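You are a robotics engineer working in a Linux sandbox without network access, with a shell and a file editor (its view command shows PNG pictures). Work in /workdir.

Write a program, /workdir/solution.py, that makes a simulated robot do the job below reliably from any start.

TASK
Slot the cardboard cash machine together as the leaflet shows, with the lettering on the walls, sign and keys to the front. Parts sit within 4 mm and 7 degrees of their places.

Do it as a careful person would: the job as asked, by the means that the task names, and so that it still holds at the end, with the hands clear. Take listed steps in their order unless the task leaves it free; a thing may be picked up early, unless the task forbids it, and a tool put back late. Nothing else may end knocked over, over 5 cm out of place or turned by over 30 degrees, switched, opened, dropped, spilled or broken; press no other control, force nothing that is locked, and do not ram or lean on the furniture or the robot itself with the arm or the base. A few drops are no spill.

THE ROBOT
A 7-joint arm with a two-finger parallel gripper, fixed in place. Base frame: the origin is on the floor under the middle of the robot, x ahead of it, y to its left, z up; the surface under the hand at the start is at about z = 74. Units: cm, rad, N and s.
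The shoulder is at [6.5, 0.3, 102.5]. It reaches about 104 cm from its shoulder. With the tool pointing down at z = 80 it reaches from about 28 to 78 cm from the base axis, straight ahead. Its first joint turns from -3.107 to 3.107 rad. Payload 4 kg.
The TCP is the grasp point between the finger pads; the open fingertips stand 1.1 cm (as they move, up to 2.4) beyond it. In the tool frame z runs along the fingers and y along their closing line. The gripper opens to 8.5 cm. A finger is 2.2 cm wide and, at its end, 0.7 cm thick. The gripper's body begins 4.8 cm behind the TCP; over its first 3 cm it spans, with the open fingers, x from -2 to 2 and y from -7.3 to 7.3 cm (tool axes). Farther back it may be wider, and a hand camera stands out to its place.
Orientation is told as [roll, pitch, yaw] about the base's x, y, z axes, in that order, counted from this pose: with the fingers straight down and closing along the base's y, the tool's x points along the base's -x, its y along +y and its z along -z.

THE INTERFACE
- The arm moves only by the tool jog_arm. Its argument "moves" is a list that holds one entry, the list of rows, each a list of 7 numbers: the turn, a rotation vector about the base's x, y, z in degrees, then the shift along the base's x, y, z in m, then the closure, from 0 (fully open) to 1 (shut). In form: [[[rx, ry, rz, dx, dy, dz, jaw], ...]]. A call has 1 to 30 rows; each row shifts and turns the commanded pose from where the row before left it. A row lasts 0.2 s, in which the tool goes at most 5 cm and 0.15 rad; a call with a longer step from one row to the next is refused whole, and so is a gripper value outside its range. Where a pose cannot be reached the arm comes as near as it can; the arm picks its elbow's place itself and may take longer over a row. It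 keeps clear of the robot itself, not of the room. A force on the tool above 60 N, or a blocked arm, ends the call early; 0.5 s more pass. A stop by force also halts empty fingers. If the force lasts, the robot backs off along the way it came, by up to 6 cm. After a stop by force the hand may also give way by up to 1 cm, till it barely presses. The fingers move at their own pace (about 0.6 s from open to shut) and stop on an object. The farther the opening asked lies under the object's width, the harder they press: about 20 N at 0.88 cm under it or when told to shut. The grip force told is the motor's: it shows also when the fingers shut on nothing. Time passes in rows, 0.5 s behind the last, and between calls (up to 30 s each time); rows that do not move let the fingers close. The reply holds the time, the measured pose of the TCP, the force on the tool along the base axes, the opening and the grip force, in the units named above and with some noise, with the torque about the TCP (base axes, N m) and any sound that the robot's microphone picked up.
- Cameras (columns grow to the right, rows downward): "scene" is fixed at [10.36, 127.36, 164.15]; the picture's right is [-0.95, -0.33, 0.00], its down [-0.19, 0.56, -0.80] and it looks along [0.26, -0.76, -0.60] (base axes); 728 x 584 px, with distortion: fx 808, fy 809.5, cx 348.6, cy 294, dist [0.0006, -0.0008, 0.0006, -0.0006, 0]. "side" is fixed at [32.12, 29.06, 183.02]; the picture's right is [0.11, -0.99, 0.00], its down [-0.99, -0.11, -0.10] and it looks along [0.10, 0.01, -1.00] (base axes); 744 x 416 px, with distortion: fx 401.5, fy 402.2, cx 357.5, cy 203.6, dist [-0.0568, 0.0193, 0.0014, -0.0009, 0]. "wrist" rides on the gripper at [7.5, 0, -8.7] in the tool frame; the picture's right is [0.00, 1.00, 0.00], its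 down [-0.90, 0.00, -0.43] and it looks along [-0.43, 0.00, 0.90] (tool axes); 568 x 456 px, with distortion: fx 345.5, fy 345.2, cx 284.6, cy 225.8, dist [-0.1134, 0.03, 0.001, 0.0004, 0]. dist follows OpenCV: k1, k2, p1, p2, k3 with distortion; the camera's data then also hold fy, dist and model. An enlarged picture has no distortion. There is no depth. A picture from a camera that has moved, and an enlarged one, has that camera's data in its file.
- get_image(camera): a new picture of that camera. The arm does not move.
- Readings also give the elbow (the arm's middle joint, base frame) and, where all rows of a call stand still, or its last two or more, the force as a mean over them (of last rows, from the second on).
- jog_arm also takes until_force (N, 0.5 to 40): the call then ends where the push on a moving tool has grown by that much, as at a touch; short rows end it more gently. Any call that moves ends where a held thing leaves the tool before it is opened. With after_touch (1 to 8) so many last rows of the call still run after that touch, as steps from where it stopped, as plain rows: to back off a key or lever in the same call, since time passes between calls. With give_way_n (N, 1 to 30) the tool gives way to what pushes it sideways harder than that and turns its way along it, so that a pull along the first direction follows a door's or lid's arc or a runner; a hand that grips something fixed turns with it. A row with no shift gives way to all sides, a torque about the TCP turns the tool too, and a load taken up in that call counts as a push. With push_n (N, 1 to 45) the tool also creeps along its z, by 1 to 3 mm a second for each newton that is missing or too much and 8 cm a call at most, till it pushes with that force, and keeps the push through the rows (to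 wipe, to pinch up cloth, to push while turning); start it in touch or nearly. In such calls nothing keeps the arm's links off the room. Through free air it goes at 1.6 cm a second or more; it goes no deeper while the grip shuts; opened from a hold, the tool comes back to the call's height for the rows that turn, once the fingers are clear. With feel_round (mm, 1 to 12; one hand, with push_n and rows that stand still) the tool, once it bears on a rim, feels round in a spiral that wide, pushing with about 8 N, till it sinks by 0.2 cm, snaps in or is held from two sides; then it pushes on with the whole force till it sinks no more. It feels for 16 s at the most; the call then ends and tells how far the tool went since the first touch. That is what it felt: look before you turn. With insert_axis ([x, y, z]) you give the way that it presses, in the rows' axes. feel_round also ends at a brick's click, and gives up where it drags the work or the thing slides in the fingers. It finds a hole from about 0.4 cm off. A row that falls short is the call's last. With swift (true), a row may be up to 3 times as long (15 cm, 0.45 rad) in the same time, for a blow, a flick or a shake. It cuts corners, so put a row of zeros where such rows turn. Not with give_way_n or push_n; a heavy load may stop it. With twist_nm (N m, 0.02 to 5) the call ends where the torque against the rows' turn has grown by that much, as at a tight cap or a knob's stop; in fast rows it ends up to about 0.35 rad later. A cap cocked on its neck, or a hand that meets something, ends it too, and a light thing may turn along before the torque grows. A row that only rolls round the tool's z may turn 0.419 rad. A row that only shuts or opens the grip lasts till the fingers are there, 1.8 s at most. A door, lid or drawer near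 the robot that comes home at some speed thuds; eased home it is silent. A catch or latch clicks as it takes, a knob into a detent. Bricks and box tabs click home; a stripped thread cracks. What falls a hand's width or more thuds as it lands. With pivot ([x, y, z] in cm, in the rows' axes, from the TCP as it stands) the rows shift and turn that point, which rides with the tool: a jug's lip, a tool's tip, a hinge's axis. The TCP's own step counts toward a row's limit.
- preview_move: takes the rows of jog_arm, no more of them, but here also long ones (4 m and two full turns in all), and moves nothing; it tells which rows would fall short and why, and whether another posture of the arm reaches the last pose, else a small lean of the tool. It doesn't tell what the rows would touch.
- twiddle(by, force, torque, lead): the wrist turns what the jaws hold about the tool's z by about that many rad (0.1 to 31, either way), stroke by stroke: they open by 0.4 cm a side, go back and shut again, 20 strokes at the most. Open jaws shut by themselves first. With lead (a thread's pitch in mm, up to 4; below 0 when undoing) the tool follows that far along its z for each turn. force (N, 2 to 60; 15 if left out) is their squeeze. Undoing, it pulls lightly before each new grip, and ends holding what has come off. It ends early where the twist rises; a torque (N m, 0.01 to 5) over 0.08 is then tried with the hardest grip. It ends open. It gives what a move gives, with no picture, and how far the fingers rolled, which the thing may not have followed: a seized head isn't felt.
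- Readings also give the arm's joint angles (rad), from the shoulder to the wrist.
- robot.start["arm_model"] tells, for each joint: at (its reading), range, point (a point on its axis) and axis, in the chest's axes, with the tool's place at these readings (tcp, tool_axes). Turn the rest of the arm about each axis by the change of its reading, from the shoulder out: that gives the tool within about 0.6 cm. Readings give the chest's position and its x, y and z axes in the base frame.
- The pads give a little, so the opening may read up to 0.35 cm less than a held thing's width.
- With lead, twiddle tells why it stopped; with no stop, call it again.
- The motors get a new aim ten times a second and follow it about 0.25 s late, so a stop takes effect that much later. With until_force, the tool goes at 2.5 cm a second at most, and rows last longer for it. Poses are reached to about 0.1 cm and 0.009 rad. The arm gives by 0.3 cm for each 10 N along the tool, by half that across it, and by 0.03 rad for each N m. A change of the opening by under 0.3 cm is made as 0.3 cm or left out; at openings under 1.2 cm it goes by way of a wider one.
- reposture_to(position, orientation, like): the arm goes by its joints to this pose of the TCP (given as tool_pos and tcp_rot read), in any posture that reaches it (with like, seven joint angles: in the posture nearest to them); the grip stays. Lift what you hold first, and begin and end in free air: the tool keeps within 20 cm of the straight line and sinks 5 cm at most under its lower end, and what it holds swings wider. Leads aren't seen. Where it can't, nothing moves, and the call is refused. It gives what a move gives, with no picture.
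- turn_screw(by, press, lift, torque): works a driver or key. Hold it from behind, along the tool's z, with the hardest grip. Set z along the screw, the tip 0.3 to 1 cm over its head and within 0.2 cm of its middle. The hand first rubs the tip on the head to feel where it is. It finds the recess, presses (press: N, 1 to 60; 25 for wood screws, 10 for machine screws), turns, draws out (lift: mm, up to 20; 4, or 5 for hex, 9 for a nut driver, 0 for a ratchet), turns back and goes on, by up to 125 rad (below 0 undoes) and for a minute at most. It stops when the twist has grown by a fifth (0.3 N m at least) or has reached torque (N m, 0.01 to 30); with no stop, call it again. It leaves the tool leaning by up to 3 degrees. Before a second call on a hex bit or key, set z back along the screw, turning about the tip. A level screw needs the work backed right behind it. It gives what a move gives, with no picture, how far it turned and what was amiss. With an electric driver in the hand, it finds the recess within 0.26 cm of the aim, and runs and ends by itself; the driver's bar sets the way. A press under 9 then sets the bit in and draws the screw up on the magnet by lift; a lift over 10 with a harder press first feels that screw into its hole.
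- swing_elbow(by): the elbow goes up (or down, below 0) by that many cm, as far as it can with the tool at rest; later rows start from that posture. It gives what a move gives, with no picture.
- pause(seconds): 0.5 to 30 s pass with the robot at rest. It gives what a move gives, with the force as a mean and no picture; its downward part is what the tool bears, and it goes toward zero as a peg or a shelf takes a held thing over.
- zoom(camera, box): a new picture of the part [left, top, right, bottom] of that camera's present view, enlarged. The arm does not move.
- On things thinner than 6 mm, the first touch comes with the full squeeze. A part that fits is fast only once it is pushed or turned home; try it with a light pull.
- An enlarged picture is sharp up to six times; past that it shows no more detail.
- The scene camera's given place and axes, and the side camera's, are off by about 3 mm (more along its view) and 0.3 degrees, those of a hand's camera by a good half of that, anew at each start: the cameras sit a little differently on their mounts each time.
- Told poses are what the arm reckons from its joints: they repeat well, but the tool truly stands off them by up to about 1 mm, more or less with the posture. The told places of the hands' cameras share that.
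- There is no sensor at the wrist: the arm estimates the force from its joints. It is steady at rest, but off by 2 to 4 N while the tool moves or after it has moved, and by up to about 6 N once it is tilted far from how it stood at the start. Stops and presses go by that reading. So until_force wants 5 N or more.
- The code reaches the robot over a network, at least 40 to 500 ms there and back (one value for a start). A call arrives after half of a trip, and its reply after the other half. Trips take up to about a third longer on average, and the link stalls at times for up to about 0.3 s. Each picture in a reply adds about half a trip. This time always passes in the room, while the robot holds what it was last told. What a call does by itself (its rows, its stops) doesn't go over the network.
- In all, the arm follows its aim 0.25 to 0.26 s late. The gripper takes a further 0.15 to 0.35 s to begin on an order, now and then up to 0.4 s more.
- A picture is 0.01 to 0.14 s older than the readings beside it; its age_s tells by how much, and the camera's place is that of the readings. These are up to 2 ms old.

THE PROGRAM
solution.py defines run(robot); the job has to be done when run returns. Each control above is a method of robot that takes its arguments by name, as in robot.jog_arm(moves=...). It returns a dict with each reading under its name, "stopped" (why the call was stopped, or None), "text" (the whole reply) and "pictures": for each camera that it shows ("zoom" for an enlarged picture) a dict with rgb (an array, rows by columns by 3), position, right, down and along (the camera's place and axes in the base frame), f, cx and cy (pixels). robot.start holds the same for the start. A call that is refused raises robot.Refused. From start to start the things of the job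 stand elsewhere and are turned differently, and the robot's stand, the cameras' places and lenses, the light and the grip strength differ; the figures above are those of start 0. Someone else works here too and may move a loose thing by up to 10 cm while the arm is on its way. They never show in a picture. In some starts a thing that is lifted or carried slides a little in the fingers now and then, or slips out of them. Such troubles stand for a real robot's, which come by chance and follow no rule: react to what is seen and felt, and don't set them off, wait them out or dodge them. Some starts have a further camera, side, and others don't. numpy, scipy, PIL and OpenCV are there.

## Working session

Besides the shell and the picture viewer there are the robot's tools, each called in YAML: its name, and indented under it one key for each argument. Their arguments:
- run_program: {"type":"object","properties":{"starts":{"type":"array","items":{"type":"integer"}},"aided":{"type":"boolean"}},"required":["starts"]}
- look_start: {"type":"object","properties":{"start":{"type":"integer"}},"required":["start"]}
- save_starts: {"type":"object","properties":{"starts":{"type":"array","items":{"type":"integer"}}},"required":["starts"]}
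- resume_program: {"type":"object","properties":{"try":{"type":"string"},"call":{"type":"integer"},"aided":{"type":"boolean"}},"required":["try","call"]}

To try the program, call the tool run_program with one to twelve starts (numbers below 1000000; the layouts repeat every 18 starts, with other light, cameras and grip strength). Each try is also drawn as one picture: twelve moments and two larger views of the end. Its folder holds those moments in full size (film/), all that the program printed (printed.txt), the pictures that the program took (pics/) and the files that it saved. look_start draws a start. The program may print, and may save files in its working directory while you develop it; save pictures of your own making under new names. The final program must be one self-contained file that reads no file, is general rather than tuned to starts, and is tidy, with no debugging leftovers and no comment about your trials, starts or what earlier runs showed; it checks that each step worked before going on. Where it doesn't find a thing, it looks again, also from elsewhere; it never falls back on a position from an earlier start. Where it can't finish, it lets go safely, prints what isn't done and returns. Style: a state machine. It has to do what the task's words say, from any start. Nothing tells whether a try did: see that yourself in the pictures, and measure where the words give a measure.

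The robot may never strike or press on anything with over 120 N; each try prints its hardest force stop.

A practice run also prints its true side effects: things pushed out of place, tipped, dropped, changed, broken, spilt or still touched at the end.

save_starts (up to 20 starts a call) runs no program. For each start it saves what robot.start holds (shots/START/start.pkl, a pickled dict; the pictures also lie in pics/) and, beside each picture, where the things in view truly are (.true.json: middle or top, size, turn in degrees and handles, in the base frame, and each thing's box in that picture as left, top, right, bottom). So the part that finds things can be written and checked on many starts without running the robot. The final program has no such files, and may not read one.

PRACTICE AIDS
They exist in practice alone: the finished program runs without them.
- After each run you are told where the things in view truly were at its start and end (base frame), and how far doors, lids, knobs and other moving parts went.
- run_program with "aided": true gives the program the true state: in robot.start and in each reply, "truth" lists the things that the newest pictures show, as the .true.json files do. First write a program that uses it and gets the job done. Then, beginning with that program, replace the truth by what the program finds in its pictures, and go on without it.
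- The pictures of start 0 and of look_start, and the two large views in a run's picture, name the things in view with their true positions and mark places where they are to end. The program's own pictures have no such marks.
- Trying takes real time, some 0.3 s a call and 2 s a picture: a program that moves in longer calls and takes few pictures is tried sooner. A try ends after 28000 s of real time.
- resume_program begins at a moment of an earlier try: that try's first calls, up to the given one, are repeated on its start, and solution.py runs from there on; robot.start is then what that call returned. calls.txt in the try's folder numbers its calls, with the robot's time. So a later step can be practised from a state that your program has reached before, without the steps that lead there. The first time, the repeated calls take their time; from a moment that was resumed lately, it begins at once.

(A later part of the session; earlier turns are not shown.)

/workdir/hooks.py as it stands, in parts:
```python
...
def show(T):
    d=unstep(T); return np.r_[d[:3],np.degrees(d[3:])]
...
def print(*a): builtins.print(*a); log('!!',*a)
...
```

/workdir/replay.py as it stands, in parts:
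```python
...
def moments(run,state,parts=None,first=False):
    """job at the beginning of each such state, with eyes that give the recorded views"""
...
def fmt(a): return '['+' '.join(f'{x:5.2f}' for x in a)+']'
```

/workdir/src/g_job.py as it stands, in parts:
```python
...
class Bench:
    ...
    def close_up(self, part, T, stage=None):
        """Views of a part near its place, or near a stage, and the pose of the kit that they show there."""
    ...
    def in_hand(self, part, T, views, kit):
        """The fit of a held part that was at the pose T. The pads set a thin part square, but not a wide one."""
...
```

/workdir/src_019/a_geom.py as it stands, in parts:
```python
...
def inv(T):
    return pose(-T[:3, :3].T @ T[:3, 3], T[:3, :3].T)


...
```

View /workdir/v/o.png

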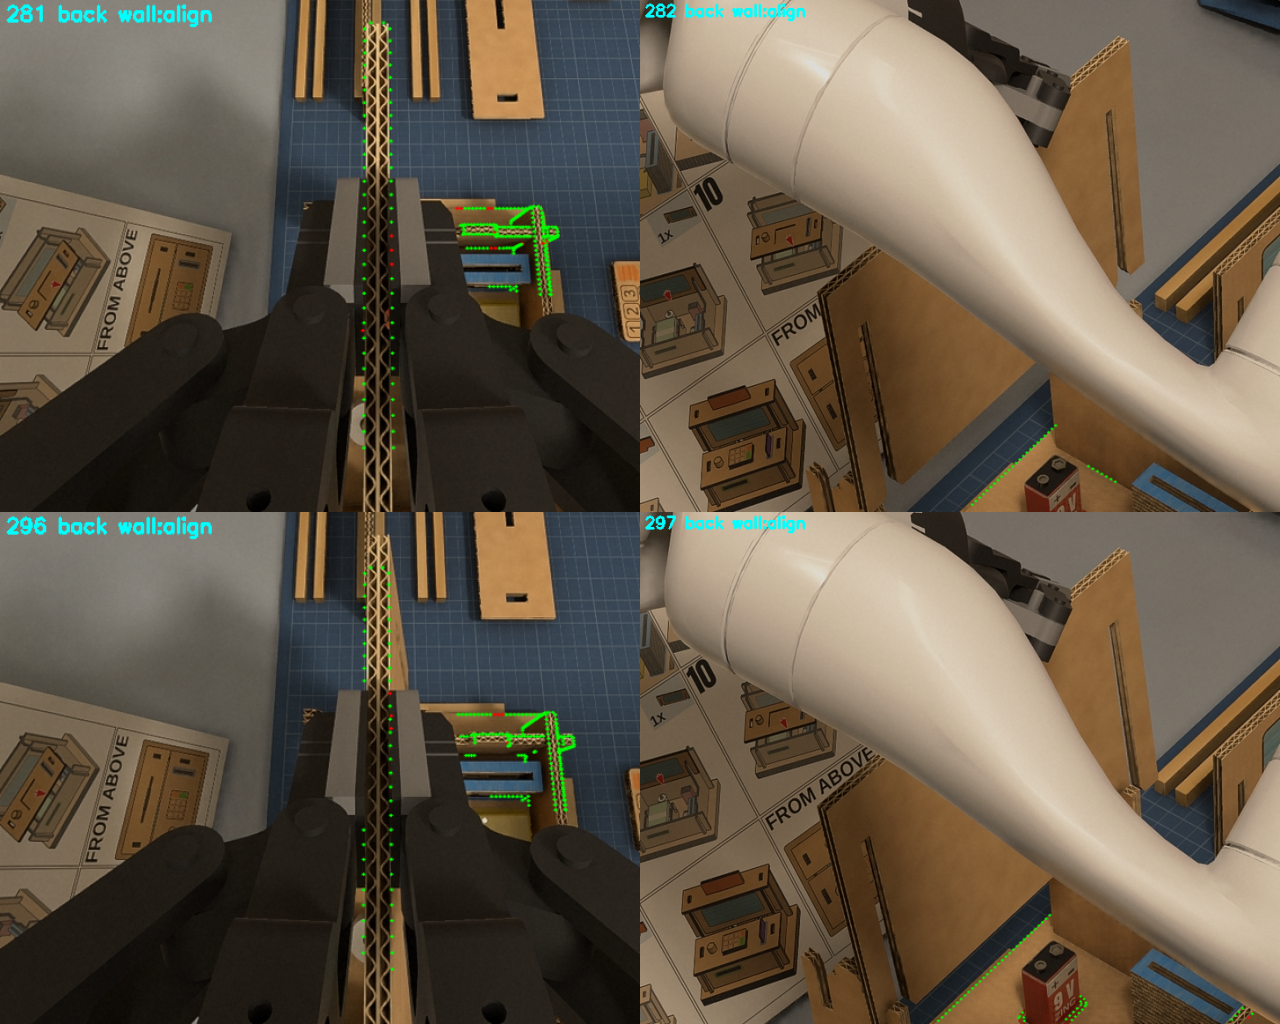

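```bash
cd /workdir && cat replay.py dev.py hooks.py build.py tail1.py t43.py | head -330
```

```text
from dev import *
import io,zlib,sys
def restore(data):
    class U(pickle.Unpickler):
        def persistent_load(self,i): return {'part':lambda:PART[i[1]],'robot':lambda:None,'none':lambda:None,'rack':lambda:PART[i[1]].rack,'class':lambda:globals()[i[1]]}[i[0]]()
    j=U(io.BytesIO(zlib.decompress(data))).load(); b=j.bench
    if not hasattr(b,'leads'):
        b.fitted=set(b.fitted); b.leads=defaultdict(list,{p:v[::-1] if isinstance(v,list) else [v] for p,v in b.lost.items()}); b.doubted=defaultdict(list)
        j.shunned=defaultdict(list); j.setbacks=Counter(); j.inspected=True; j.__dict__.pop('staging')
        if j.grasp: j.grasp.gates=None; j.way=j.grasp.way
    return j
def moments(run,state,parts=None,first=False):
    """job at the beginning of each such state, with eyes that give the recorded views"""
    d='runs/'+run; L=pickle.load(open(d+'/log.pkl','rb'))
    files=sorted(f for f in glob.glob(d+'/pics/*.png') if not os.path.basename(f).startswith('000'))
    S=L['states']; done=set()
    for k,(call,label,data) in enumerate(S):
        name,st=label.split(':')
        if st!=state or (parts and not any(p in name if p!='card' else p==name for p in parts)) or (first and label in done): continue
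        done.add(label)
        end=S[k+1][0] if k+1<len(S) else 1e9
        ms=[(f,m) for f,m in zip(files,L['views']) if call<m['call']<=end]
        if not ms: continue
        j=restore(data); j.views=[]; j.call=call; j.run_name=run
        for f,m in ms:
            v=View(picture(f)); v.T=m['T'].copy(); v.name=m['name']; v.call=m['call']; v.file=f
            v.hand=[(hand(round(m['width'],1),m['name']!='wrist'),m['tool'])]+(j.arm.chain.limbs(m['joints']) if m['name']!='wrist' else [])
            j.views.append(v)
        m=ms[0][1]; j.arm.tool,j.arm.width,j.arm.joints=m['tool'],m['width'],m['joints']
        j.eyes.look=lambda name,points=None,j=j: next(v for v in j.views if v.name==name)
        j.old=[f for f in L['fits'] if f['calls'] and call<f['calls'][0]<=end]
        yield j
def fmt(a): return '['+' '.join(f'{x:5.2f}' for x in a)+']'
import pickle,glob,os,time,json
for f in sorted(glob.glob('/workdir/src/[a-y]_*.py')): exec(compile(open(f).read(),f,'exec'))
np.set_printoptions(precision=3,suppress=True,linewidth=200)
from montage import montage
def load(n):
    r,n=n.split('/'); return pickle.load(open(glob.glob(f'/workdir/runs/{r}*/{n}.pkl')[0],'rb'))
def show(T): 
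    d=unstep(T); return np.r_[d[:3],np.degrees(d[3:])]
def draw(v,fits=(),shapes=()):
    im=np.ascontiguousarray(v.rgb[...,::-1]).clip(0,255).astype(np.uint8)
    for f in fits:
        for vv,p,px,n,w in f.matches:
            if vv is v:
                for q,ww in zip(v.project(apply(f.T,p)),w): cv2.circle(im,tuple(np.rint(q*16).astype(int)),14,(0,255,0) if ww>.15 else (0,0,255),-1,cv2.LINE_AA,4)
    for s,T in shapes:
        P=apply(T,s.edges[:,0]); P=P[v.sees(P,[(s,T)])]
        for q in v.project(P): cv2.circle(im,tuple(np.rint(q*16).astype(int)),12,(255,255,0),-1,cv2.LINE_AA,4)
    return im
def ortho(views,o,u,v,ur,vr,s=40):
    import ortho as O
    return O.ortho([dict(rgb=w.rgb.clip(0,255).astype(np.uint8),w=w) for w in views],o,u,v,ur,vr,s,proj=lambda p,P:p['w'].project(P))
def picture(path):
    d=json.load(open(path[:-4]+'.json')); d['rgb']=cv2.imread(path)[...,::-1]; return d
def runviews(d):
    L=pickle.load(open(d+'/log.pkl','rb')); out=[]
    files=sorted(f for f in glob.glob(d+'/pics/*.png') if not os.path.basename(f).startswith('000'))
    for f,m in zip(files,L['views']):
        v=View(picture(f)); v.T=m['T']; v.name=m['name']; v.call=m['call']; v.file=f; v.tool=m['tool']; v.label=m['label']
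        v.hand=[(hand(round(m['width'],1),m['name']!='wrist'),m['tool'])]; out.append(v)
    return L,out
NAMES={'battery':'red battery','motor':'yellow motor','receipt roll':'white receipt roll','card sleeve':'card sleeve','money':'play money bundle','key block':'key block'}
def truth(s):
    t={}
    for f in glob.glob(f'/workdir/shots/{s%18}/pics/*.true.json'):
        for x in json.load(open(f))['things']: t[x['name']]=x
    return t
PART={p.name:p for p in PARTS}
import resource,pickle,time,io,base64,zlib,traceback,builtins
np.set_printoptions(precision=2,suppress=True,linewidth=200,floatmode='fixed')
def show(T):
    d=unstep(T); return np.r_[d[:3],np.degrees(d[3:])]
LOG=dict(calls=0,views=[],fits=[],label='',t0=time.time(),states=[],sim=0,brief=[])
_f=open('dev.txt','w',buffering=1)
def log(*a): builtins.print(*a,file=_f)
def print(*a): builtins.print(*a); log('!!',*a)
JOB=[None]
def hook(robot):
    def wrap(name):
        f=getattr(robot,name)
        def g(**k):
            t=time.time(); LOG['calls']+=name!='preview_move' or COUNT_PREVIEW
            try: r=f(**k)
            except robot.Refused as e: log('   REFUSED',name,e); raise
            if 'tool_pos' in r:
                LOG['sim']=r['t']; j=JOB[0]; off=''
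                if j is not None and j.held is not None and j.goal is not None:
                    j.arm.note(r); off=f"off {j.bench.kit[:3,:3].T@j.offset()} rot {np.degrees(j.bench.kit[:3,:3].T@Rotation.from_matrix((j.arm.tool@j.held@inv(j.goal))[:3,:3]).as_rotvec())}"
                log(f"   {LOG['calls']} {name[:3]}",len(k['moves'][0]) if 'moves' in k else '',*[f'{x[:2]}={k[x]}' for x in k if x not in('moves','position','orientation','like')],'t',r['t'],off or r['tool_pos'],'F',r['contact_force'],'w',r['gripper_width'],r['grip_force'],*(('q',np.round(r['joint angles'],1).tolist()) if len(k.get('moves',[[0]*9])[0])>8 and 'until_force' not in k else ()),f'{time.time()-t:.0f}s',(r['stopped'] or '')[:48],*[f'{x}:{r[x]}' for x in r if x not in KEYS0 and not x.startswith('stopped')])
            elif name=='preview_move' and 'fall' in r['text']: log('   preview',len(k['moves'][0]),r['text'][:300])
            return r
        setattr(robot,name,g)
    for n in ('jog_arm','reposture_to','preview_move','zoom','get_image','swing_elbow','pause'): wrap(n)
COUNT_PREVIEW=True
KEYS0={'stopped','text','t','tool_pos','tcp_rot','contact_force','torque','gripper_width','grip_force','joint angles','elbow','chest position','chest axes','pictures',"joints allow a turn about the tool's z of",'mean force','hardest press of base, trunk or arm so far','stops so far'}
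_look=Eyes.look
def look(self,name,points=None):
    v=_look(self,name,points); v.call=LOG['calls']
    LOG['views'].append(dict(call=v.call,name=name,T=v.T,tool=self.arm.tool,width=self.arm.width,joints=self.arm.joints,label=LOG['label'])); return v
Eyes.look=look
SHAPES={id(v):k for k,v in list(globals().items()) if isinstance(v,Shape)}
_fit=Fit.__init__
def fit(self,shape,guess,basis,views,*a,**k):
    _fit(self,shape,guess,basis,views,*a,**k)
    if 'seed' not in k: tell(self,shape,guess,basis,views)
_best=Fit.best
def best(*a):
    f=_best(*a); tell(f,*a[:4]); return f
Fit.best=best
def tell(self,shape,guess,basis,views):
    n=SHAPES.get(id(shape),'group'); calls=[getattr(v,'call',0) for v in views]
    if not LOG.get('quiet'):
        log('     fit',n,calls,show(inv(guess)@self.T),f'{self.support:.2f}/{self.merit:.2f}',self.count,'sd',norm(self.doubt[:3],axis=1))
        LOG['fits'].append(dict(name=n,guess=guess,basis=basis,T=self.T,calls=calls,viewT=[v.T for v in views],label=LOG['label'],support=self.support,matches=[(getattr(m[0],'call',0),m[0].project(apply(self.T,m[1])).astype(np.float32),m[4].astype(np.float32)) for m in self.matches]))
Fit.__init__=fit
def quiet(name,tell=None):
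    f=globals()[name]
    def g(*a,**k):
        LOG['quiet']=True; t=time.time()
        try: r=f(*a,**k)
        finally: LOG['quiet']=False
        if tell: log('    ',name,tell(r,*a),f'{time.time()-t:.0f}s')
        return r
    globals()[name]=g
quiet('find_kit'); _find=Bench.find
def find(self,part,views,least):
    LOG['quiet']=True; t=time.time(); LOG['conv']=[]
    try: _find(self,part,views,least)
    finally: LOG['quiet']=False
    log('     find',part.name,len(views),show(self.at[part]) if part in self.at else None,[(round(c,2),*(inv(self.kit)@T)[:3,3].round(1).tolist()) for c,T in sorted(LOG['conv'],key=lambda x:-x[0])[:3]],f'{time.time()-t:.0f}s')
Bench.find=find
_conv=conviction
def conviction(shape,fit,clues):
    r=float(_conv(shape,fit,clues)); LOG['conv'].append((r,fit.T)); return r
_sway=Bench.sway
def sway(self,*a):
    r=_sway(self,*a); log('     sway',r,np.degrees([self.at[w][1,2] for w in self.swaying()])); return r
Bench.sway=sway
quiet('choose_grasp',lambda g,*a:g and f"c{g.cost:.2f} w{g.width} o{g.opening:.1f} r{g.release:.1f} tcp{g.tool[:3,3]} z{g.tool[:3,2]} cam{g.tool[:3,0]}")
_like=likeness
def likeness(shape,fit,tints):
    r=_like(shape,fit,tints)
    if not LOG.get('quiet'): log(f'     like {r:.2f}')
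    return r
class P(pickle.Pickler):
    def persistent_id(self,o):
        if isinstance(o,Part): return ('part',o.name)
        if o is JOB[0].robot: return ('robot',0)
        if isinstance(o,np.ndarray):
            if o.size>20000: return ('none',0)
            for p in PARTS:
                if o is p.rack: return ('rack',p.name)
        if isinstance(o,type) and globals().get(o.__name__) is o and o.__name__ in('Job','Arm','Eyes','Pilot','Bench','Chain','View','Grasp','Hunt'): return ('class',o.__name__)
def snapshot(j):
    b=io.BytesIO(); P(b,protocol=2).dump(j); return zlib.compress(b.getvalue())
def restore(data,robot):
    PART={p.name:p for p in PARTS}
    class U(pickle.Unpickler):
        def persistent_load(self,i): return {'part':lambda:PART[i[1]],'robot':lambda:robot,'none':lambda:None,'rack':lambda:PART[i[1]].rack,'class':lambda:globals()[i[1]]}[i[0]]()
    return U(io.BytesIO(zlib.decompress(data))).load()
class Halt(BaseException): pass
def trace(name):
    f=getattr(Job,name)
    def g(self):
        JOB[0]=self; LOG['label']=f'{self.part.name if self.part else ""}:{name}'
        if name=='choose' and len(self.bench.fitted)>=LOG.get('upto',99): raise Halt
        if time.time()-LOG['t0']>LOG.get('limit',1e9): raise Halt
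        log(f"== {LOG['label']} call {LOG['calls']} real {time.time()-LOG['t0']:.0f}"+f' mem {resource.getrusage(0).ru_maxrss//1024}'*(name=='choose'))
        try: LOG['states'].append((LOG['calls'],LOG['label'],snapshot(self)))
        except Exception as e: log('snapshot failed',e)
        if name=='choose': dump()
        r=f(self)
        if name=='verify' and self.part in self.bench.at: log('     seated',self.part.name,show(inv(self.part.place)@self.bench.at[self.part]))
        return r
    setattr(Job,name,g)
for n in [n for n in 'survey choose scan plan approach grip carry align align_again insert release verify recover finish set_down put_back inspect'.split() if hasattr(Job,n)]: trace(n)
def dump(**k): pickle.dump({**LOG,**k},open('log.pkl','wb'))
def run(robot):
    hook(robot); LOG.update(OPTIONS)
    if 'state' in OPTIONS:
        j=restore(base64.b64decode(OPTIONS['state']),robot); state=getattr(j,OPTIONS['at']); LOG['calls']=OPTIONS['call']; LOG['state']=None
    else: j=Job(robot); state=j.survey
    JOB[0]=j
    try: j.run(state)
    except Halt: pass
    except Exception: print(traceback.format_exc()[-900:])
    finally: dump(kit=j.bench.kit,mounts=j.eyes.mounts)
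    builtins.print('fitted',len(j.bench.fitted),'sim',LOG['sim'],'real',round(time.time()-LOG['t0']))
PATIENCE=OPTIONS.get('patience',3)
import glob,sys,pickle,base64
# build.py            -> final;  build.py dev [upto=N] [limit=S] [from=RUN:label[:nth]]
src=''.join(open(f).read() for f in sorted(glob.glob('/workdir/src/[a-y]_*.py')))
if sys.argv[1:2]==['dev']:
    o={}
    for a in sys.argv[2:]:
        k,v=a.split('=')
        if k=='from':
            run,label,*n=v.split('/'); L=pickle.load(open(glob.glob(f'/workdir/runs/{run}')[0]+'/log.pkl','rb'))
            call,label,data=[s for s in L['states'] if s[1]==label][int(n[0]) if n else 0]
            o.update(state=base64.b64encode(data).decode(),at=label.split(':')[1],call=call); print('resume',run,'call',call)
        elif k=='tail': o['tail']=v
        else: o[k]=int(v)
    src+='\n\nOPTIONS='+repr(o)+'\n'+open('/workdir/hooks.py').read()+(open(o['tail']).read() if 'tail' in o else '')
else: src+=open('/workdir/src/z_run.py').read()
open('/workdir/solution.py','w').write(src)
compile(src,'solution.py','exec'); print(len(src.splitlines()),'lines')

def experiment(self):
    axes=self.bench.kit[:3,:3]; seat=np.array([-0.22,-0.06,0])
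    self.line_up(axes@seat)
    def probe(dx,dy,r,deep):
        aim=axes@(seat+(dx,dy,0))
        self.steer([self.offset()*(1,1,0)+1.6*Z,aim+1.6*Z],stride=.6)
        self.steer([aim+z*Z for z in np.arange(1.45,0.3,-0.15)],until_force=6); b=self.offset()
        if b[2]<.7: print('P',dx,dy,(100*(axes.T@b-seat)).round()); return
        a=np.radians(np.arange(13)*60)
        self.steer([b-.06*Z,*(b+np.c_[r*np.cos(a),r*np.sin(a),-np.linspace(.08,deep,13)]),b-deep*Z]); c=self.offset()
        self.steer([c*(1,1,0)+z*Z for z in np.arange(c[2]-.1,0.3,-0.15)],until_force=6)
        print('P',dx,dy,r,deep,(100*(axes.T@b-seat)).round(),(100*(axes.T@c-seat)).round(),(100*(axes.T@self.offset()-seat)).round())
    for r,deep in ((.1,.25),(.16,.25),(.16,.4)):
        for dx,dy in ((0,.1),(0,-.1),(.15,0),(-.15,0),(.1,.1),(0,.2),(.3,0)): probe(dx,dy,r,deep)
        self.steer([self.offset()*(1,1,0)+1.9*Z]); self.looks=0; self.align()
    raise Halt
Job.insert=experiment
from replay import *
import sys
L=pickle.load(open('runs/018_start31/log.pkl','rb'))
for call,label,data in L['states']:
    if label=='receipt roll:approach' and call>160:
        j=restore(data); g=j.grasp; here=j.bench.kit@j.bench.at[j.part]; tool=g.taken@g.tool; before=j.backed_off(tool,here)
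        goal=j.arm.chain.within_reach(before, NEAREST - 0.5, FARTHEST + 0.2)
        way=j.pilot.plan(j.arm.tool,goal,j.pilot.ways(goal)[0],[(hand(4.6),np.eye(4))],Obstacles(j.bench.bodies()))
        r,b,roll=j.arm.chain.stretch(np.array(way)); print(call,apart(before,goal),b.round(2),max(apart(a,c)[1] for a,c in zip(way,way[1:])))
```

```bash
cd /workdir && cat src/a_geom.py src/z_run.py
```

```text
from collections import Counter, defaultdict
from functools import cached_property, lru_cache
from itertools import compress

import cv2
import numpy as np
from scipy.linalg import block_diag
from scipy.ndimage import maximum_filter1d
from scipy.optimize import least_squares
from scipy.spatial.transform import Rotation
from scipy.special import expit

# ----------------------------------------------------------------------------
# Poses (4 x 4, cm) and solids
# ----------------------------------------------------------------------------

X, Y, Z = np.eye(3)
norm = np.linalg.norm


def unit(v):
    v = np.asarray(v, float)
    return v / np.maximum(norm(v, axis=-1, keepdims=True), 1e-12)


def thinned(rows, most):
    return rows[np.linspace(0, len(rows) - 1, most).astype(int)] if len(rows) > most else rows


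def pose(p=(0, 0, 0), R=None):
    T = np.eye(4)
    T[:3, 3] = p
    if R is not None:
        T[:3, :3] = R
    return T


def turn(axis, degrees):
    return Rotation.from_rotvec(unit(axis) * np.radians(degrees)).as_matrix()


def inv(T):
    return pose(-T[:3, :3].T @ T[:3, 3], T[:3, :3].T)


def apply(T, points):
    return np.asarray(points, float) @ T[:3, :3].T + T[:3, 3]


def step(d):
    """The pose of a shift and a rotation vector, given as six numbers."""
    return pose(d[:3], Rotation.from_rotvec(d[3:]).as_matrix())


def unstep(T):
    return np.r_[T[:3, 3], Rotation.from_matrix(T[:3, :3]).as_rotvec()]


def shifted(T, d):
    return pose(d) @ T


def apart(A, B):
    """The distance (cm) and the angle (degrees) between two poses."""
    d = unstep(inv(A) @ B)
    return norm(d[:3]), np.degrees(norm(d[3:]))


def between(A, B, share):
    """The pose that lies this share of the straight way from A to B."""
    return A @ step(unstep(inv(A) @ B) * share)


def spread(shift, degrees, axes=None, pivot=(0, 0, 0)):
    """A 6 x 6 basis of likely pose errors, along and about axes through a pivot."""
    axes = np.eye(3) if axes is None else axes
    B = np.zeros((6, 6))
    B[:3, :3] = axes * np.broadcast_to(shift, 3)
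    B[3:, 3:] = axes * np.radians(np.broadcast_to(degrees, 3))
    B[:3, 3:] = np.cross(pivot, B[3:, 3:].T).T
    return B


def rect(u, v, width, height):
    w, h = width / 2, height / 2
    return [(u - w, v - h), (u + w, v - h), (u + w, v + h), (u - w, v + h)]


def circle(u, v, diameter, sides=28):
    a = np.arange(sides) * 2 * np.pi / sides
    return np.c_[u + diameter / 2 * np.cos(a), v + diameter / 2 * np.sin(a)]


def rounded(u, v, width, height, radius):
    a = np.radians([0, 30, 60, 90])
    corners = rect(u, v, width - 2 * radius, height - 2 * radius)
    return [(x + radius * np.cos(b), y + radius * np.sin(b))
            for k, (x, y) in enumerate(corners) for b in a + np.pi * (1 + k / 2)]


class Prism:
    """An outline with holes, drawn out from lo to hi along the axis 'x', 'y' or 'z'.

    The outline's coordinates are the two other axes, in alphabetical order.
    rims: which of its two ends have edges that show.
    """

    def __init__(self, axis, lo, hi, outline, holes=(), colour='card', rims=(True, True)):
        k = 'xyz'.index(axis)
        self.axes = np.eye(3)[[i for i in range(3) if i != k] + [k]]
        self.lo, self.hi, self.colour, self.rims = lo, hi, colour, rims
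        starts, ends, before = [], [], []
        for i, loop in enumerate([outline, *holes]):
            a = np.array(loop, float)
            if (cv2.contourArea(a.astype(np.float32), True) > 0) != (i == 0):
                a = a[::-1]
            starts.append(a)
            ends.append(np.roll(a, -1, 0))
            before.append(np.roll(a, 1, 0))
        self.a, self.b, before = np.vstack(starts), np.vstack(ends), np.vstack(before)
        self.out = unit((self.b - self.a)[:, ::-1] * [1, -1])
        self.out_before = unit((self.a - before)[:, ::-1] * [1, -1])
        self.low, self.high = np.r_[self.a.min(0), lo], np.r_[self.a.max(0), hi]

    def lift(self, uv, w):
        return np.c_[uv, np.broadcast_to(w, len(uv))] @ self.axes

    def encloses(self, uv):
        u, v = uv[:, :1], uv[:, 1:2]
        (au, av), (bu, bv) = self.a.T, self.b.T
        crossing = ((av > v) != (bv > v)) & (u < au + (v - av) * (bu - au) / (bv - av + 1e-12))
        return crossing.sum(1) % 2 == 1

    def gaps(self, points):
        """The distance of each point from the solid, negative inside it."""
        p = points @ self.axes.T
        e = self.b - self.a
        d = p[:, None, :2] - self.a
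        t = np.clip((d * e).sum(2) / (e * e).sum(1), 0, 1)
        side = norm(d - t[..., None] * e, axis=2).min(1) * np.where(self.encloses(p), -1, 1)
        cap = np.maximum(self.lo - p[:, 2], p[:, 2] - self.hi)
        return np.hypot(side.clip(0), cap.clip(0)) + np.minimum(np.maximum(side, cap), 0)

    def blocks(self, points, eye):
        """Whether the solid lies between each point and the eye."""
        p = points @ self.axes.T
        d = self.axes @ eye - p
        d[np.abs(d) < 1e-9] = 1e-9
        t = np.sort([(self.low + 0.01 - p) / d, (self.high - 0.01 - p) / d], 0)
        t0, t1 = t[0].max(1).clip(0.04 / norm(d, axis=1)), t[1].min(1).clip(None, 1)
        hit = t0 < t1
        if hit.any():
            s = p[hit, :2] + t0[hit, None] * d[hit, :2]
            r = (t1 - t0)[hit, None] * d[hit, :2]
            e, g = self.b - self.a, self.a - s[:, None]
            det = r[:, :1] * e[:, 1] - r[:, 1:] * e[:, 0] + 1e-12
            along = (g[..., 0] * e[:, 1] - g[..., 1] * e[:, 0]) / det
            on = (g[..., 0] * r[:, 1:] - g[..., 1] * r[:, :1]) / det
            hit[hit] = self.encloses(s) | ((along > 0) & (along < 1) & (on > 0) & (on < 1)).any(1)
        return hit

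    def edges(self, spacing):
        """Points on the convex edges, each with its direction and its two faces' normals."""
        rows = []
        up = self.axes[2]
        a0, a1 = self.lift(self.a, self.lo), self.lift(self.a, self.hi)
        run, out = self.lift(self.b - self.a, 0), self.lift(self.out, 0)
        before = self.lift(self.out_before, 0)
        for i in range(len(self.a)):
            lines = list(compress([(a0[i], run[i], -up, out[i]), (a1[i], run[i], up, out[i])], self.rims))
            if before[i] @ run[i] < 0:
                lines.append((a0[i], a1[i] - a0[i], before[i], out[i]))
            for start, d, n1, n2 in lines:
                n = max(1, round(norm(d) / spacing))
                rows += [(start + d * (j + 0.5) / n, unit(d), n1, n2) for j in range(n)]
        return np.array(rows)

    def skin(self, spacing):
        """Points on the faces, each with its normal."""
        n = np.maximum(2, np.round((self.high - self.low) / spacing)).astype(int)
        u, v, w = (self.low[i] + (np.arange(n[i]) + 0.5) / n[i] * (self.high - self.low)[i]
                   for i in range(3))
        uv = np.stack(np.meshgrid(u, v), -1).reshape(-1, 2)
        uv = uv[self.encloses(uv)]
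        rows = [(p, s * self.axes[2]) for h, s in ((self.lo, -1), (self.hi, 1))
                for p in self.lift(uv, h)]
        ends = np.cumsum(norm(self.b - self.a, axis=1))
        for s in np.arange(spacing / 2, ends[-1], spacing):
            i = np.searchsorted(ends, s)
            at = self.b[i] - unit(self.b[i] - self.a[i]) * (ends[i] - s)
            rows += [(np.r_[at, h] @ self.axes, np.r_[self.out[i], 0] @ self.axes) for h in w]
        return np.array(rows)


def box(x, y, z, colour='card'):
    return Prism('z', z[0], z[1], rect(np.mean(x), np.mean(y), np.ptp(x), np.ptp(y)), colour=colour)


def soft_box(middle, size, radius, colour):
    """The three prisms that make up a box with rounded edges."""
    return [Prism(axis, middle[k] - size[k] / 2 + radius, middle[k] + size[k] / 2 - radius,
                  rounded(*np.delete(middle, k), *np.delete(size, k), radius), colour=colour, rims=(False, False))
            for k, axis in enumerate('xyz')]


class Shape:
    """A rigid body made of prisms. Each prism in `paint` colours the surface within it."""

    def __init__(self, *prisms, spacing=0.3, paint=()):
        self.prisms, self.spacing, self.paint = prisms, spacing, paint
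        self.corners = np.vstack([p.lift(p.a, h) for p in prisms for h in (p.lo, p.hi)])
        self.low, self.high = self.corners.min(0), self.corners.max(0)

    @cached_property
    def edges(self):
        return np.vstack([self.exposed(p, p.edges(self.spacing)) for p in self.prisms])

    @cached_property
    def skin(self):
        """Points on the surface with their normals, and the names of their colours."""
        skins = [self.exposed(p, p.skin(2 * self.spacing)) for p in self.prisms]
        rows = np.vstack(skins)
        colours = np.array([p.colour for p, s in zip(self.prisms, skins) for _ in s], object)
        for patch in self.paint:
            colours[patch.gaps(rows[:, 0]) < 0] = patch.colour
        return rows, colours

    @cached_property
    def middle(self):
        return self.skin[0][:, 0].mean(0)

    def foot(self, T):
        """The point under the origin that is level with the underside at the pose T, in the body's frame."""
        return T[2, :3] * (self.corners @ T[2, :3]).min()

    def exposed(self, prism, rows):
        for other in self.prisms:
            if other is not prism:
                rows = rows[other.gaps(rows[:, 0]) > -0.01]
        return rows

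    def gaps(self, T, points, within=2.0):
        """The points' distances from the body at the pose T, told up to a limit."""
        p = apply(inv(T), points)
        gap = np.full(len(p), within, float)
        close = np.flatnonzero(((p > self.low - within) & (p < self.high + within)).all(1))
        for prism in self.prisms if len(close) else ():
            q = p[close] @ prism.axes.T
            near = close[((q > prism.low - within) & (q < prism.high + within)).all(1)]
            if len(near):
                gap[near] = np.minimum(gap[near], prism.gaps(p[near]))
        return gap

    def blocks(self, T, points, eye):
        back = inv(T)
        p, eye = apply(back, points), apply(back, eye)
        lowest, highest = np.minimum(p.min(0), eye), np.maximum(p.max(0), eye)
        if (lowest > self.high).any() or (highest < self.low).any():
            return np.zeros(len(p), bool)
        return np.any([prism.blocks(p, eye) for prism in self.prisms], 0)


class Group:
    """Several bodies, each a shape with its pose, taken as one."""

    def __init__(self, bodies):
        self.bodies = list(bodies)
        self.edges = np.vstack([shape.edges @ T[:3, :3].T + np.outer([1, 0, 0, 0], T[:3, 3])
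                                for shape, T in self.bodies])

    def blocks(self, T, points, eye):
        return np.any([shape.blocks(T @ at, points, eye) for shape, at in self.bodies], 0)


class Obstacles:
    """Bodies that a moving shape has to keep clear of."""

    def __init__(self, bodies):
        self.bodies = list(bodies)
        self.points = Group(self.bodies).edges[:, 0]
        corners = [apply(T, shape.corners) for shape, T in self.bodies]
        self.low, self.high = (np.array([f(c, 0) for c in corners]) for f in (np.min, np.max))

    def gap(self, shape, T, within):
        """The least distance of the shape at the pose T from them, told up to a limit."""
        corners = apply(T, shape.corners)
        low, high = corners.min(0) - within, corners.max(0) + within
        near = self.points[((self.points > low) & (self.points < high)).all(1)]
        gap = shape.gaps(T, near, within).min(initial=within)
        for i in np.flatnonzero(((self.high > low) & (self.low < high)).all(1)):
            body, at = self.bodies[i]
            gap = min(gap, body.gaps(at, corners, within).min())
        return gap

    def gaps(self, points, within):
        """The points' distances from them, told up to a limit."""
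        flat = points.reshape(-1, 3)
        return np.min([shape.gaps(T, flat, within) for shape, T in self.bodies], 0).reshape(points.shape[:-1])


def run(robot):
    job = Job(robot)
    job.run(job.survey)
    left = [part.name for part in PARTS if part not in job.bench.fitted]
    print('Not fitted: ' + ', '.join(left) if left else 'The cash machine is together.')
```

```bash
cd /workdir && cp -r src src_022 && cat > t45.py <<'E'
from replay import *
# in-hand fits of the back wall with and without the scene view
for j in moments('022_start50','align',['back wall']):
    b=j.bench; T=j.arm.tool@inv(j.grasp.tool)
    if j.call==280: T0=inv(j.arm.tool)@T
    T=j.arm.tool@T0
    views,kit=b.close_up(j.part,T)
    w,s=j.views[0],j.views[1]
    out=[]
    for vs in ([w],[w,s]):
        f=b.in_hand(j.part,T,vs,kit); out.append(f'{fmt(show(inv(T)@f.T))} {f.support:.2f}/{f.merit:.2f} {f.count}')
    print(j.call,len(views),*out,flush=True)
E
OMP_NUM_THREADS=1 python t45.py; grep -h 'fit group' runs/022_start4[49]/dev.txt | awk 'NR%2==0' | sed 's/ sd.*//' | head -70 | cut -c1-100
```

```text
280 1 [-0.00  0.06 -0.09 -0.21  0.00  0.11] 0.95/0.62 64 [-0.02 -0.75 -0.71 -0.87  0.08  0.14] 0.80/0.48 320
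295 1 [ 0.02  0.02 -0.07 -0.10  0.01  0.08] 0.90/0.56 52 [-0.01 -1.22 -1.07 -4.06  0.21  0.25] 0.84/0.53 293
298 1 [ 0.02 -0.73 -1.20 -6.23  0.03  0.16] 0.98/0.71 48 [ 0.01 -1.27 -0.98 -4.65  0.18  0.13] 0.82/0.50 308
316 2 [ 0.02  0.03 -0.01  0.26  0.02  0.23] 0.96/0.67 46 [ 0.00 -1.80 -0.66 -8.09  0.12  0.07] 0.82/0.49 304
319 1 [-0.01 -0.43 -0.97 -4.51  0.05  0.53] 0.94/0.68 53 [ 0.01 -1.88 -0.99 -9.04  0.03  0.25] 0.79/0.50 320
336 2 [ 0.01 -1.08 -1.41 -10.27  0.02  0.36] 1.00/0.68 54 [ 0.02 -2.85 -1.86 -15.54  0.11  0.27] 0.81/0.53 324
339 1 [ 0.00 -1.08 -1.56 -10.76  0.06  0.39] 1.00/0.66 54 [-0.01 -2.55 -1.74 -16.91  0.21  0.33] 0.73/0.48 320
     fit group [41] [ 0.05 -0.04  0.02  0.01  0.06 -0.14] 1.00/0.66 265
     fit group [47] [ 0.05 -0.05  0.03  0.01  0.06 -0.22] 0.99/0.65 259
     fit group [60] [ 0.02 -0.00  0.01 -0.08  0.03  0.14] 0.97/0.60 277
     fit group [66] [ 0.07  0.02  0.09 -0.05  0.02  0.05] 0.99/0.64 288
     fit group [81] [ 0.06 -0.01 -0.05  0.03  0.00 -0.02] 0.99/0.75 85
     fit group [88] [ 0.03  0.02 -0.01  0.02 -0.03  0.02] 0.99/0.67 178
     fit group [103] [ 0.04  0.02  0.08 -0.03 -0.00  0.05] 0.98/0.69 208
     fit group [110] [ 0.06  0.04  0.08 -0.03  0.01  0.04] 0.99/0.67 196
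     fit group [116] [0.06 0.05 0.13 0.04 0.06 0.11] 0.98/0.67 267
     fit group [129] [ 0.00  0.05 -0.02 -0.08  0.06  0.15] 1.00/0.67 246
     fit group [137] [-0.03  0.07 -0.02  0.02  0.12  0.09] 0.99/0.65 204
     fit group [150] [ 0.01  0.05 -0.07 -0.05  0.08 -0.03] 0.97/0.61 309
     fit group [156] [ 0.01  0.04 -0.09  0.03  0.09  0.02] 0.98/0.62 216
     fit group [171] [ 0.01  0.01 -0.02 -0.07  0.07 -0.07] 0.98/0.62 451
     fit group [171, 172] [ 0.01  0.02  0.01  0.02 -0.00  0.02] 0.98/0.62 697
     fit group [178] [-0.06  0.08 -0.17 -0.08  0.06  0.01] 0.99/0.58 500
     fit group [191] [-0.10  0.06 -0.18 -0.07  0.08 -0.20] 0.97/0.60 438
     fit group [196] [ 0.03  0.03 -0.06 -0.04  0.03  0.13] 0.97/0.58 484
     fit group [209] [ 0.05  0.05  0.09 -0.12  0.04 -0.06] 0.94/0.55 357
     fit group [215] [ 0.03  0.07 -0.04  0.03  0.10  0.09] 0.94/0.57 500
     fit group [228] [ 0.01  0.08  0.01 -0.08  0.04 -0.10] 0.98/0.69 259
     fit group [244] [ 0.03  0.09 -0.06 -0.06 -0.06 -0.02] 0.98/0.65 500
     fit group [257] [ 0.21 -0.00  0.03 -0.05  0.00  0.07] 0.94/0.58 374
     fit group [263] [ 0.30  0.01  0.01 -0.04  0.01 -0.07] 0.93/0.58 380
     fit group [277] [ 0.08  0.02  0.08 -0.03 -0.06 -0.06] 0.97/0.62 477
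     fit group [284] [ 0.05  0.04  0.06  0.04  0.02 -0.02] 0.97/0.60 435
     fit group [297] [ 0.05  0.04 -0.05 -0.02  0.00 -0.12] 0.95/0.64 500
     fit group [305] [ 0.02  0.10 -0.07 -0.01  0.02 -0.08] 0.95/0.62 500
     fit group [318] [ 0.09  0.03 -0.09 -0.01  0.02 -0.14] 0.92/0.56 500
     fit group [318, 319] [-0.04  0.00  0.00 -0.03  0.03  0.05] 0.98/0.60 644
     fit group [326] [-0.01  0.15 -0.15 -0.06 -0.06 -0.06] 0.96/0.55 500
     fit group [341] [-0.13  0.12 -0.18 -0.01  0.08 -0.09] 0.97/0.57 299
     fit group [346] [ 0.12  0.04  0.00  0.08 -0.08 -0.14] 0.96/0.64 137
     fit group [359] [ 0.07  0.09  0.05  0.03  0.10 -0.28] 0.94/0.59 325
     fit group [359, 360] [0.01 0.01 0.01 0.02 0.02 0.09] 0.97/0.66 496
     fit group [367] [-0.17  0.24 -0.13  0.02  0.10  0.07] 0.91/0.55 411
     fit group [379] [-0.12  0.17 -0.10 -0.03 -0.19 -0.08] 0.92/0.52 392
     fit group [384] [ 0.06  0.07  0.04  0.05  0.11 -0.26] 0.95/0.64 175
     fit group [396] [-0.05  0.05 -0.04  0.05 -0.03 -0.28] 0.97/0.65 98
     fit group [396, 397] [ 0.03 -0.06 -0.03 -0.07 -0.03  0.29] 0.96/0.60 209
     fit group [403] [-0.00  0.18 -0.13  0.03  0.03 -0.18] 0.97/0.60 281
     fit group [415] [-0.03  0.09 -0.27 -0.14 -0.09 -0.06] 0.98/0.60 404
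     fit group [420] [-0.06  0.12  0.01 -0.01 -0.03  0.13] 0.94/0.64 130
     fit group [0] [ 0.64 -0.39  0.81 -0.06 -0.40 -0.06] 0.96/0.60 500
     fit group [42] [-0.03  0.01 -0.05 -0.06 -0.01 -0.02] 0.99/0.69 500
     fit group [48] [-0.04  0.01 -0.06 -0.08 -0.03 -0.01] 1.00/0.71 500
     fit group [61] [-0.04  0.00 -0.05 -0.05 -0.04 -0.06] 0.99/0.73 500
     fit group [68] [-0.05 -0.01 -0.04 -0.04 -0.05 -0.07] 0.99/0.73 500
     fit group [84] [-0.01 -0.03  0.02 -0.01  0.04  0.04] 1.00/0.85 32
     fit group [91] [-0.04 -0.00 -0.01 -0.05  0.02 -0.04] 1.00/0.82 79
     fit group [106] [-0.05  0.02 -0.08 -0.08 -0.01 -0.05] 1.00/0.73 416
     fit group [112] [-0.05  0.04 -0.11 -0.12 -0.03 -0.10] 1.00/0.73 426
     fit group [125] [-0.02 -0.01 -0.01 -0.01  0.01 -0.08] 0.99/0.75 418
     fit group [131] [-0.01 -0.01 -0.01 -0.03 -0.05 -0.13] 1.00/0.74 404
     fit group [144] [-0.04 -0.03  0.01 -0.05 -0.01  0.03] 0.99/0.69 500
     fit group [150] [-0.02 -0.01  0.01 -0.07 -0.02  0.00] 1.00/0.68 500
     fit group [163] [-0.04  0.00 -0.03 -0.04 -0.04 -0.00] 0.99/0.63 500
     fit group [168] [ 0.01 -0.02 -0.06 -0.06  0.05 -0.23] 0.96/0.54 500
     fit group [183] [ 0.03 -0.02 -0.05 -0.06  0.01  0.02] 0.92/0.53 368
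     fit group [183, 184] [ 0.02  0.04  0.01  0.00 -0.00 -0.10] 0.95/0.56 641
     fit group [190] [ 0.02 -0.02  0.02 -0.03  0.06 -0.09] 0.99/0.62 500
     fit group [203] [-0.02  0.03 -0.04 -0.04  0.02 -0.05] 0.99/0.65 500
     fit group [209] [-0.02 -0.01 -0.01 -0.05 -0.03 -0.02] 0.99/0.63 500
     fit group [222] [-0.02  0.08 -0.13 -0.31 -0.01 -0.04] 0.98/0.66 291
     fit group [228] [ 0.00  0.06 -0.10 -0.28  0.01 -0.05] 0.97/0.63 309
     fit group [241] [-0.05 -0.00 -0.03 -0.01 -0.04 -0.03] 0.96/0.62 391
     fit group [247] [-0.08 -0.02 -0.03 -0.03 -0.10 -0.03] 0.98/0.66 391
     fit group [260] [ 0.07  0.10 -0.11 -0.07  0.08 -0.27] 0.97/0.61 302
     fit group [269] [-0.03  0.06 -0.10 -0.12  0.01 -0.07] 0.98/0.68 299
     fit group [282] [0.00 0.00 0.00 0.00 0.00 0.00] 0.00/0.00 0
```

```bash
cd /workdir && for d in runs/01[2-9]* runs/022*; do f=$d/dev.txt; [ -f $f ] && { n=$(grep -c ':grip call' $f); s=$(grep -n -E 'left the tool|slipped|heard:.*thud' $f | sed -E 's/ q \[[^]]*\]//' | cut -c1-130 | head -4); echo "$d grips=$n"; [ -n "$s" ] && echo "$s"; }; done
```

```text
runs/012_start0 grips=4
runs/012_start5 grips=5
runs/013_start0 grips=0
48:   42 jog 1 t 58.9 [34.39, 4.78, 78.88] F [-1.8, -0.4, 0.8] w 6.2 1.1 5s stopped in row 1: the held thing left the tool; the co
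runs/013_start5 grips=0
runs/014_start0 grips=18
runs/014_start3 grips=15
runs/014_start5 grips=8
runs/014_start9 grips=14
runs/015_start1 grips=5
428:   140 jog 13 t 227.3 off [-8.24 14.75  7.00] rot [ 0.93 -0.37  0.08] F [1.2, -0.5, 0.1] w 0.39 0.1 5s stopped in row 6: the h
runs/015_start10 grips=16
runs/015_start14 grips=17
138:   59 jog 13 t 83.9 off [-12.68 -22.09   6.54] rot [-0.34 -0.16 27.05] F [-0.6, 0.3, -1.5] w 1.87 0.0 4s stopped in row 4: the
293:   111 jog 20 un=6 t 150.5 off [-0.00  0.06  2.63] rot [-0.11  0.13  0.03] F [-1.2, 1.3, 0.7] w 2.16 1.2 9s stopped in row 13:
294:!! receipt roll: it has slipped out of the fingers
runs/015_start8 grips=16
runs/016_start1 grips=20
runs/016_start14 grips=21
700:!! card: it has slipped out of the fingers
runs/016_start20 grips=19
runs/016_start22 grips=20
runs/017_start23 grips=20
runs/017_start24 grips=19
runs/017_start25 grips=19
124:   77 jog 2 t 128.2 off [-30.58 -13.63   0.24] rot [53.89 78.91 55.11] F [-1.7, 0.4, -1.3] w 2.92 2.2 3s stopped in row 2: the
127:!! receipt roll: it has slipped out of the fingers
runs/017_start27 grips=19
runs/017_start28 grips=19
runs/017_start29 grips=19
runs/017_start31 grips=16
133:   84 jog 28 t 139.0 off [-7.43  2.32  6.09] rot [-33.03   0.47  31.85] F [-1.1, -0.1, 0.4] w 1.56 0.0 11s stopped in row 21: 
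736:   429 jog 30 t 692.1 off [-8.73  1.29  2.57] rot [  0.04   0.49 105.99] F [-1.0, 0.7, -0.9] w 7.33 0.1 6s stopped in row 15: 
runs/017_start34 grips=22
runs/018_start14 grips=20
44:   40 jog 14 t 81.9 off [-13.00  -5.47   6.35] rot [-0.31  0.06  1.97] F [-0.3, 0.9, 0.0] w 1.37 0.1 3s stopped in row 8: the h
runs/018_start25 grips=21
runs/018_start31 grips=3
runs/018_start34 grips=0
runs/019_start31 grips=22
42:   40 jog 26 t 79.2 off [-18.18   2.91   6.45] rot [   0.19   -0.39 -126.55] F [-0.2, 1.2, -0.1] w 1.36 0.1 3s stopped in row 7
44:!! battery: it has slipped out of the fingers
117:   94 jog 15 t 161.4 off [-0.84 -2.29  8.52] rot [-0.22  0.15  0.07] F [-0.7, -0.5, -0.6] w 1.96 0.0 5s stopped in row 12: the
119:!! motor: it has slipped out of the fingers
runs/019_start34 grips=19
runs/019_start39 grips=19
runs/019_start44 grips=20
runs/022_start44 grips=19
runs/022_start49 grips=19
runs/022_start50 grips=14
595:   352 jog 1 t 545.0 off [-36.77   9.14 -14.43] rot [-0.08 -0.10  0.02] F [-5.4, 1.0, 2.0] w 1.6 0.0 2s  heard:thud
runs/022_start52 grips=19
```

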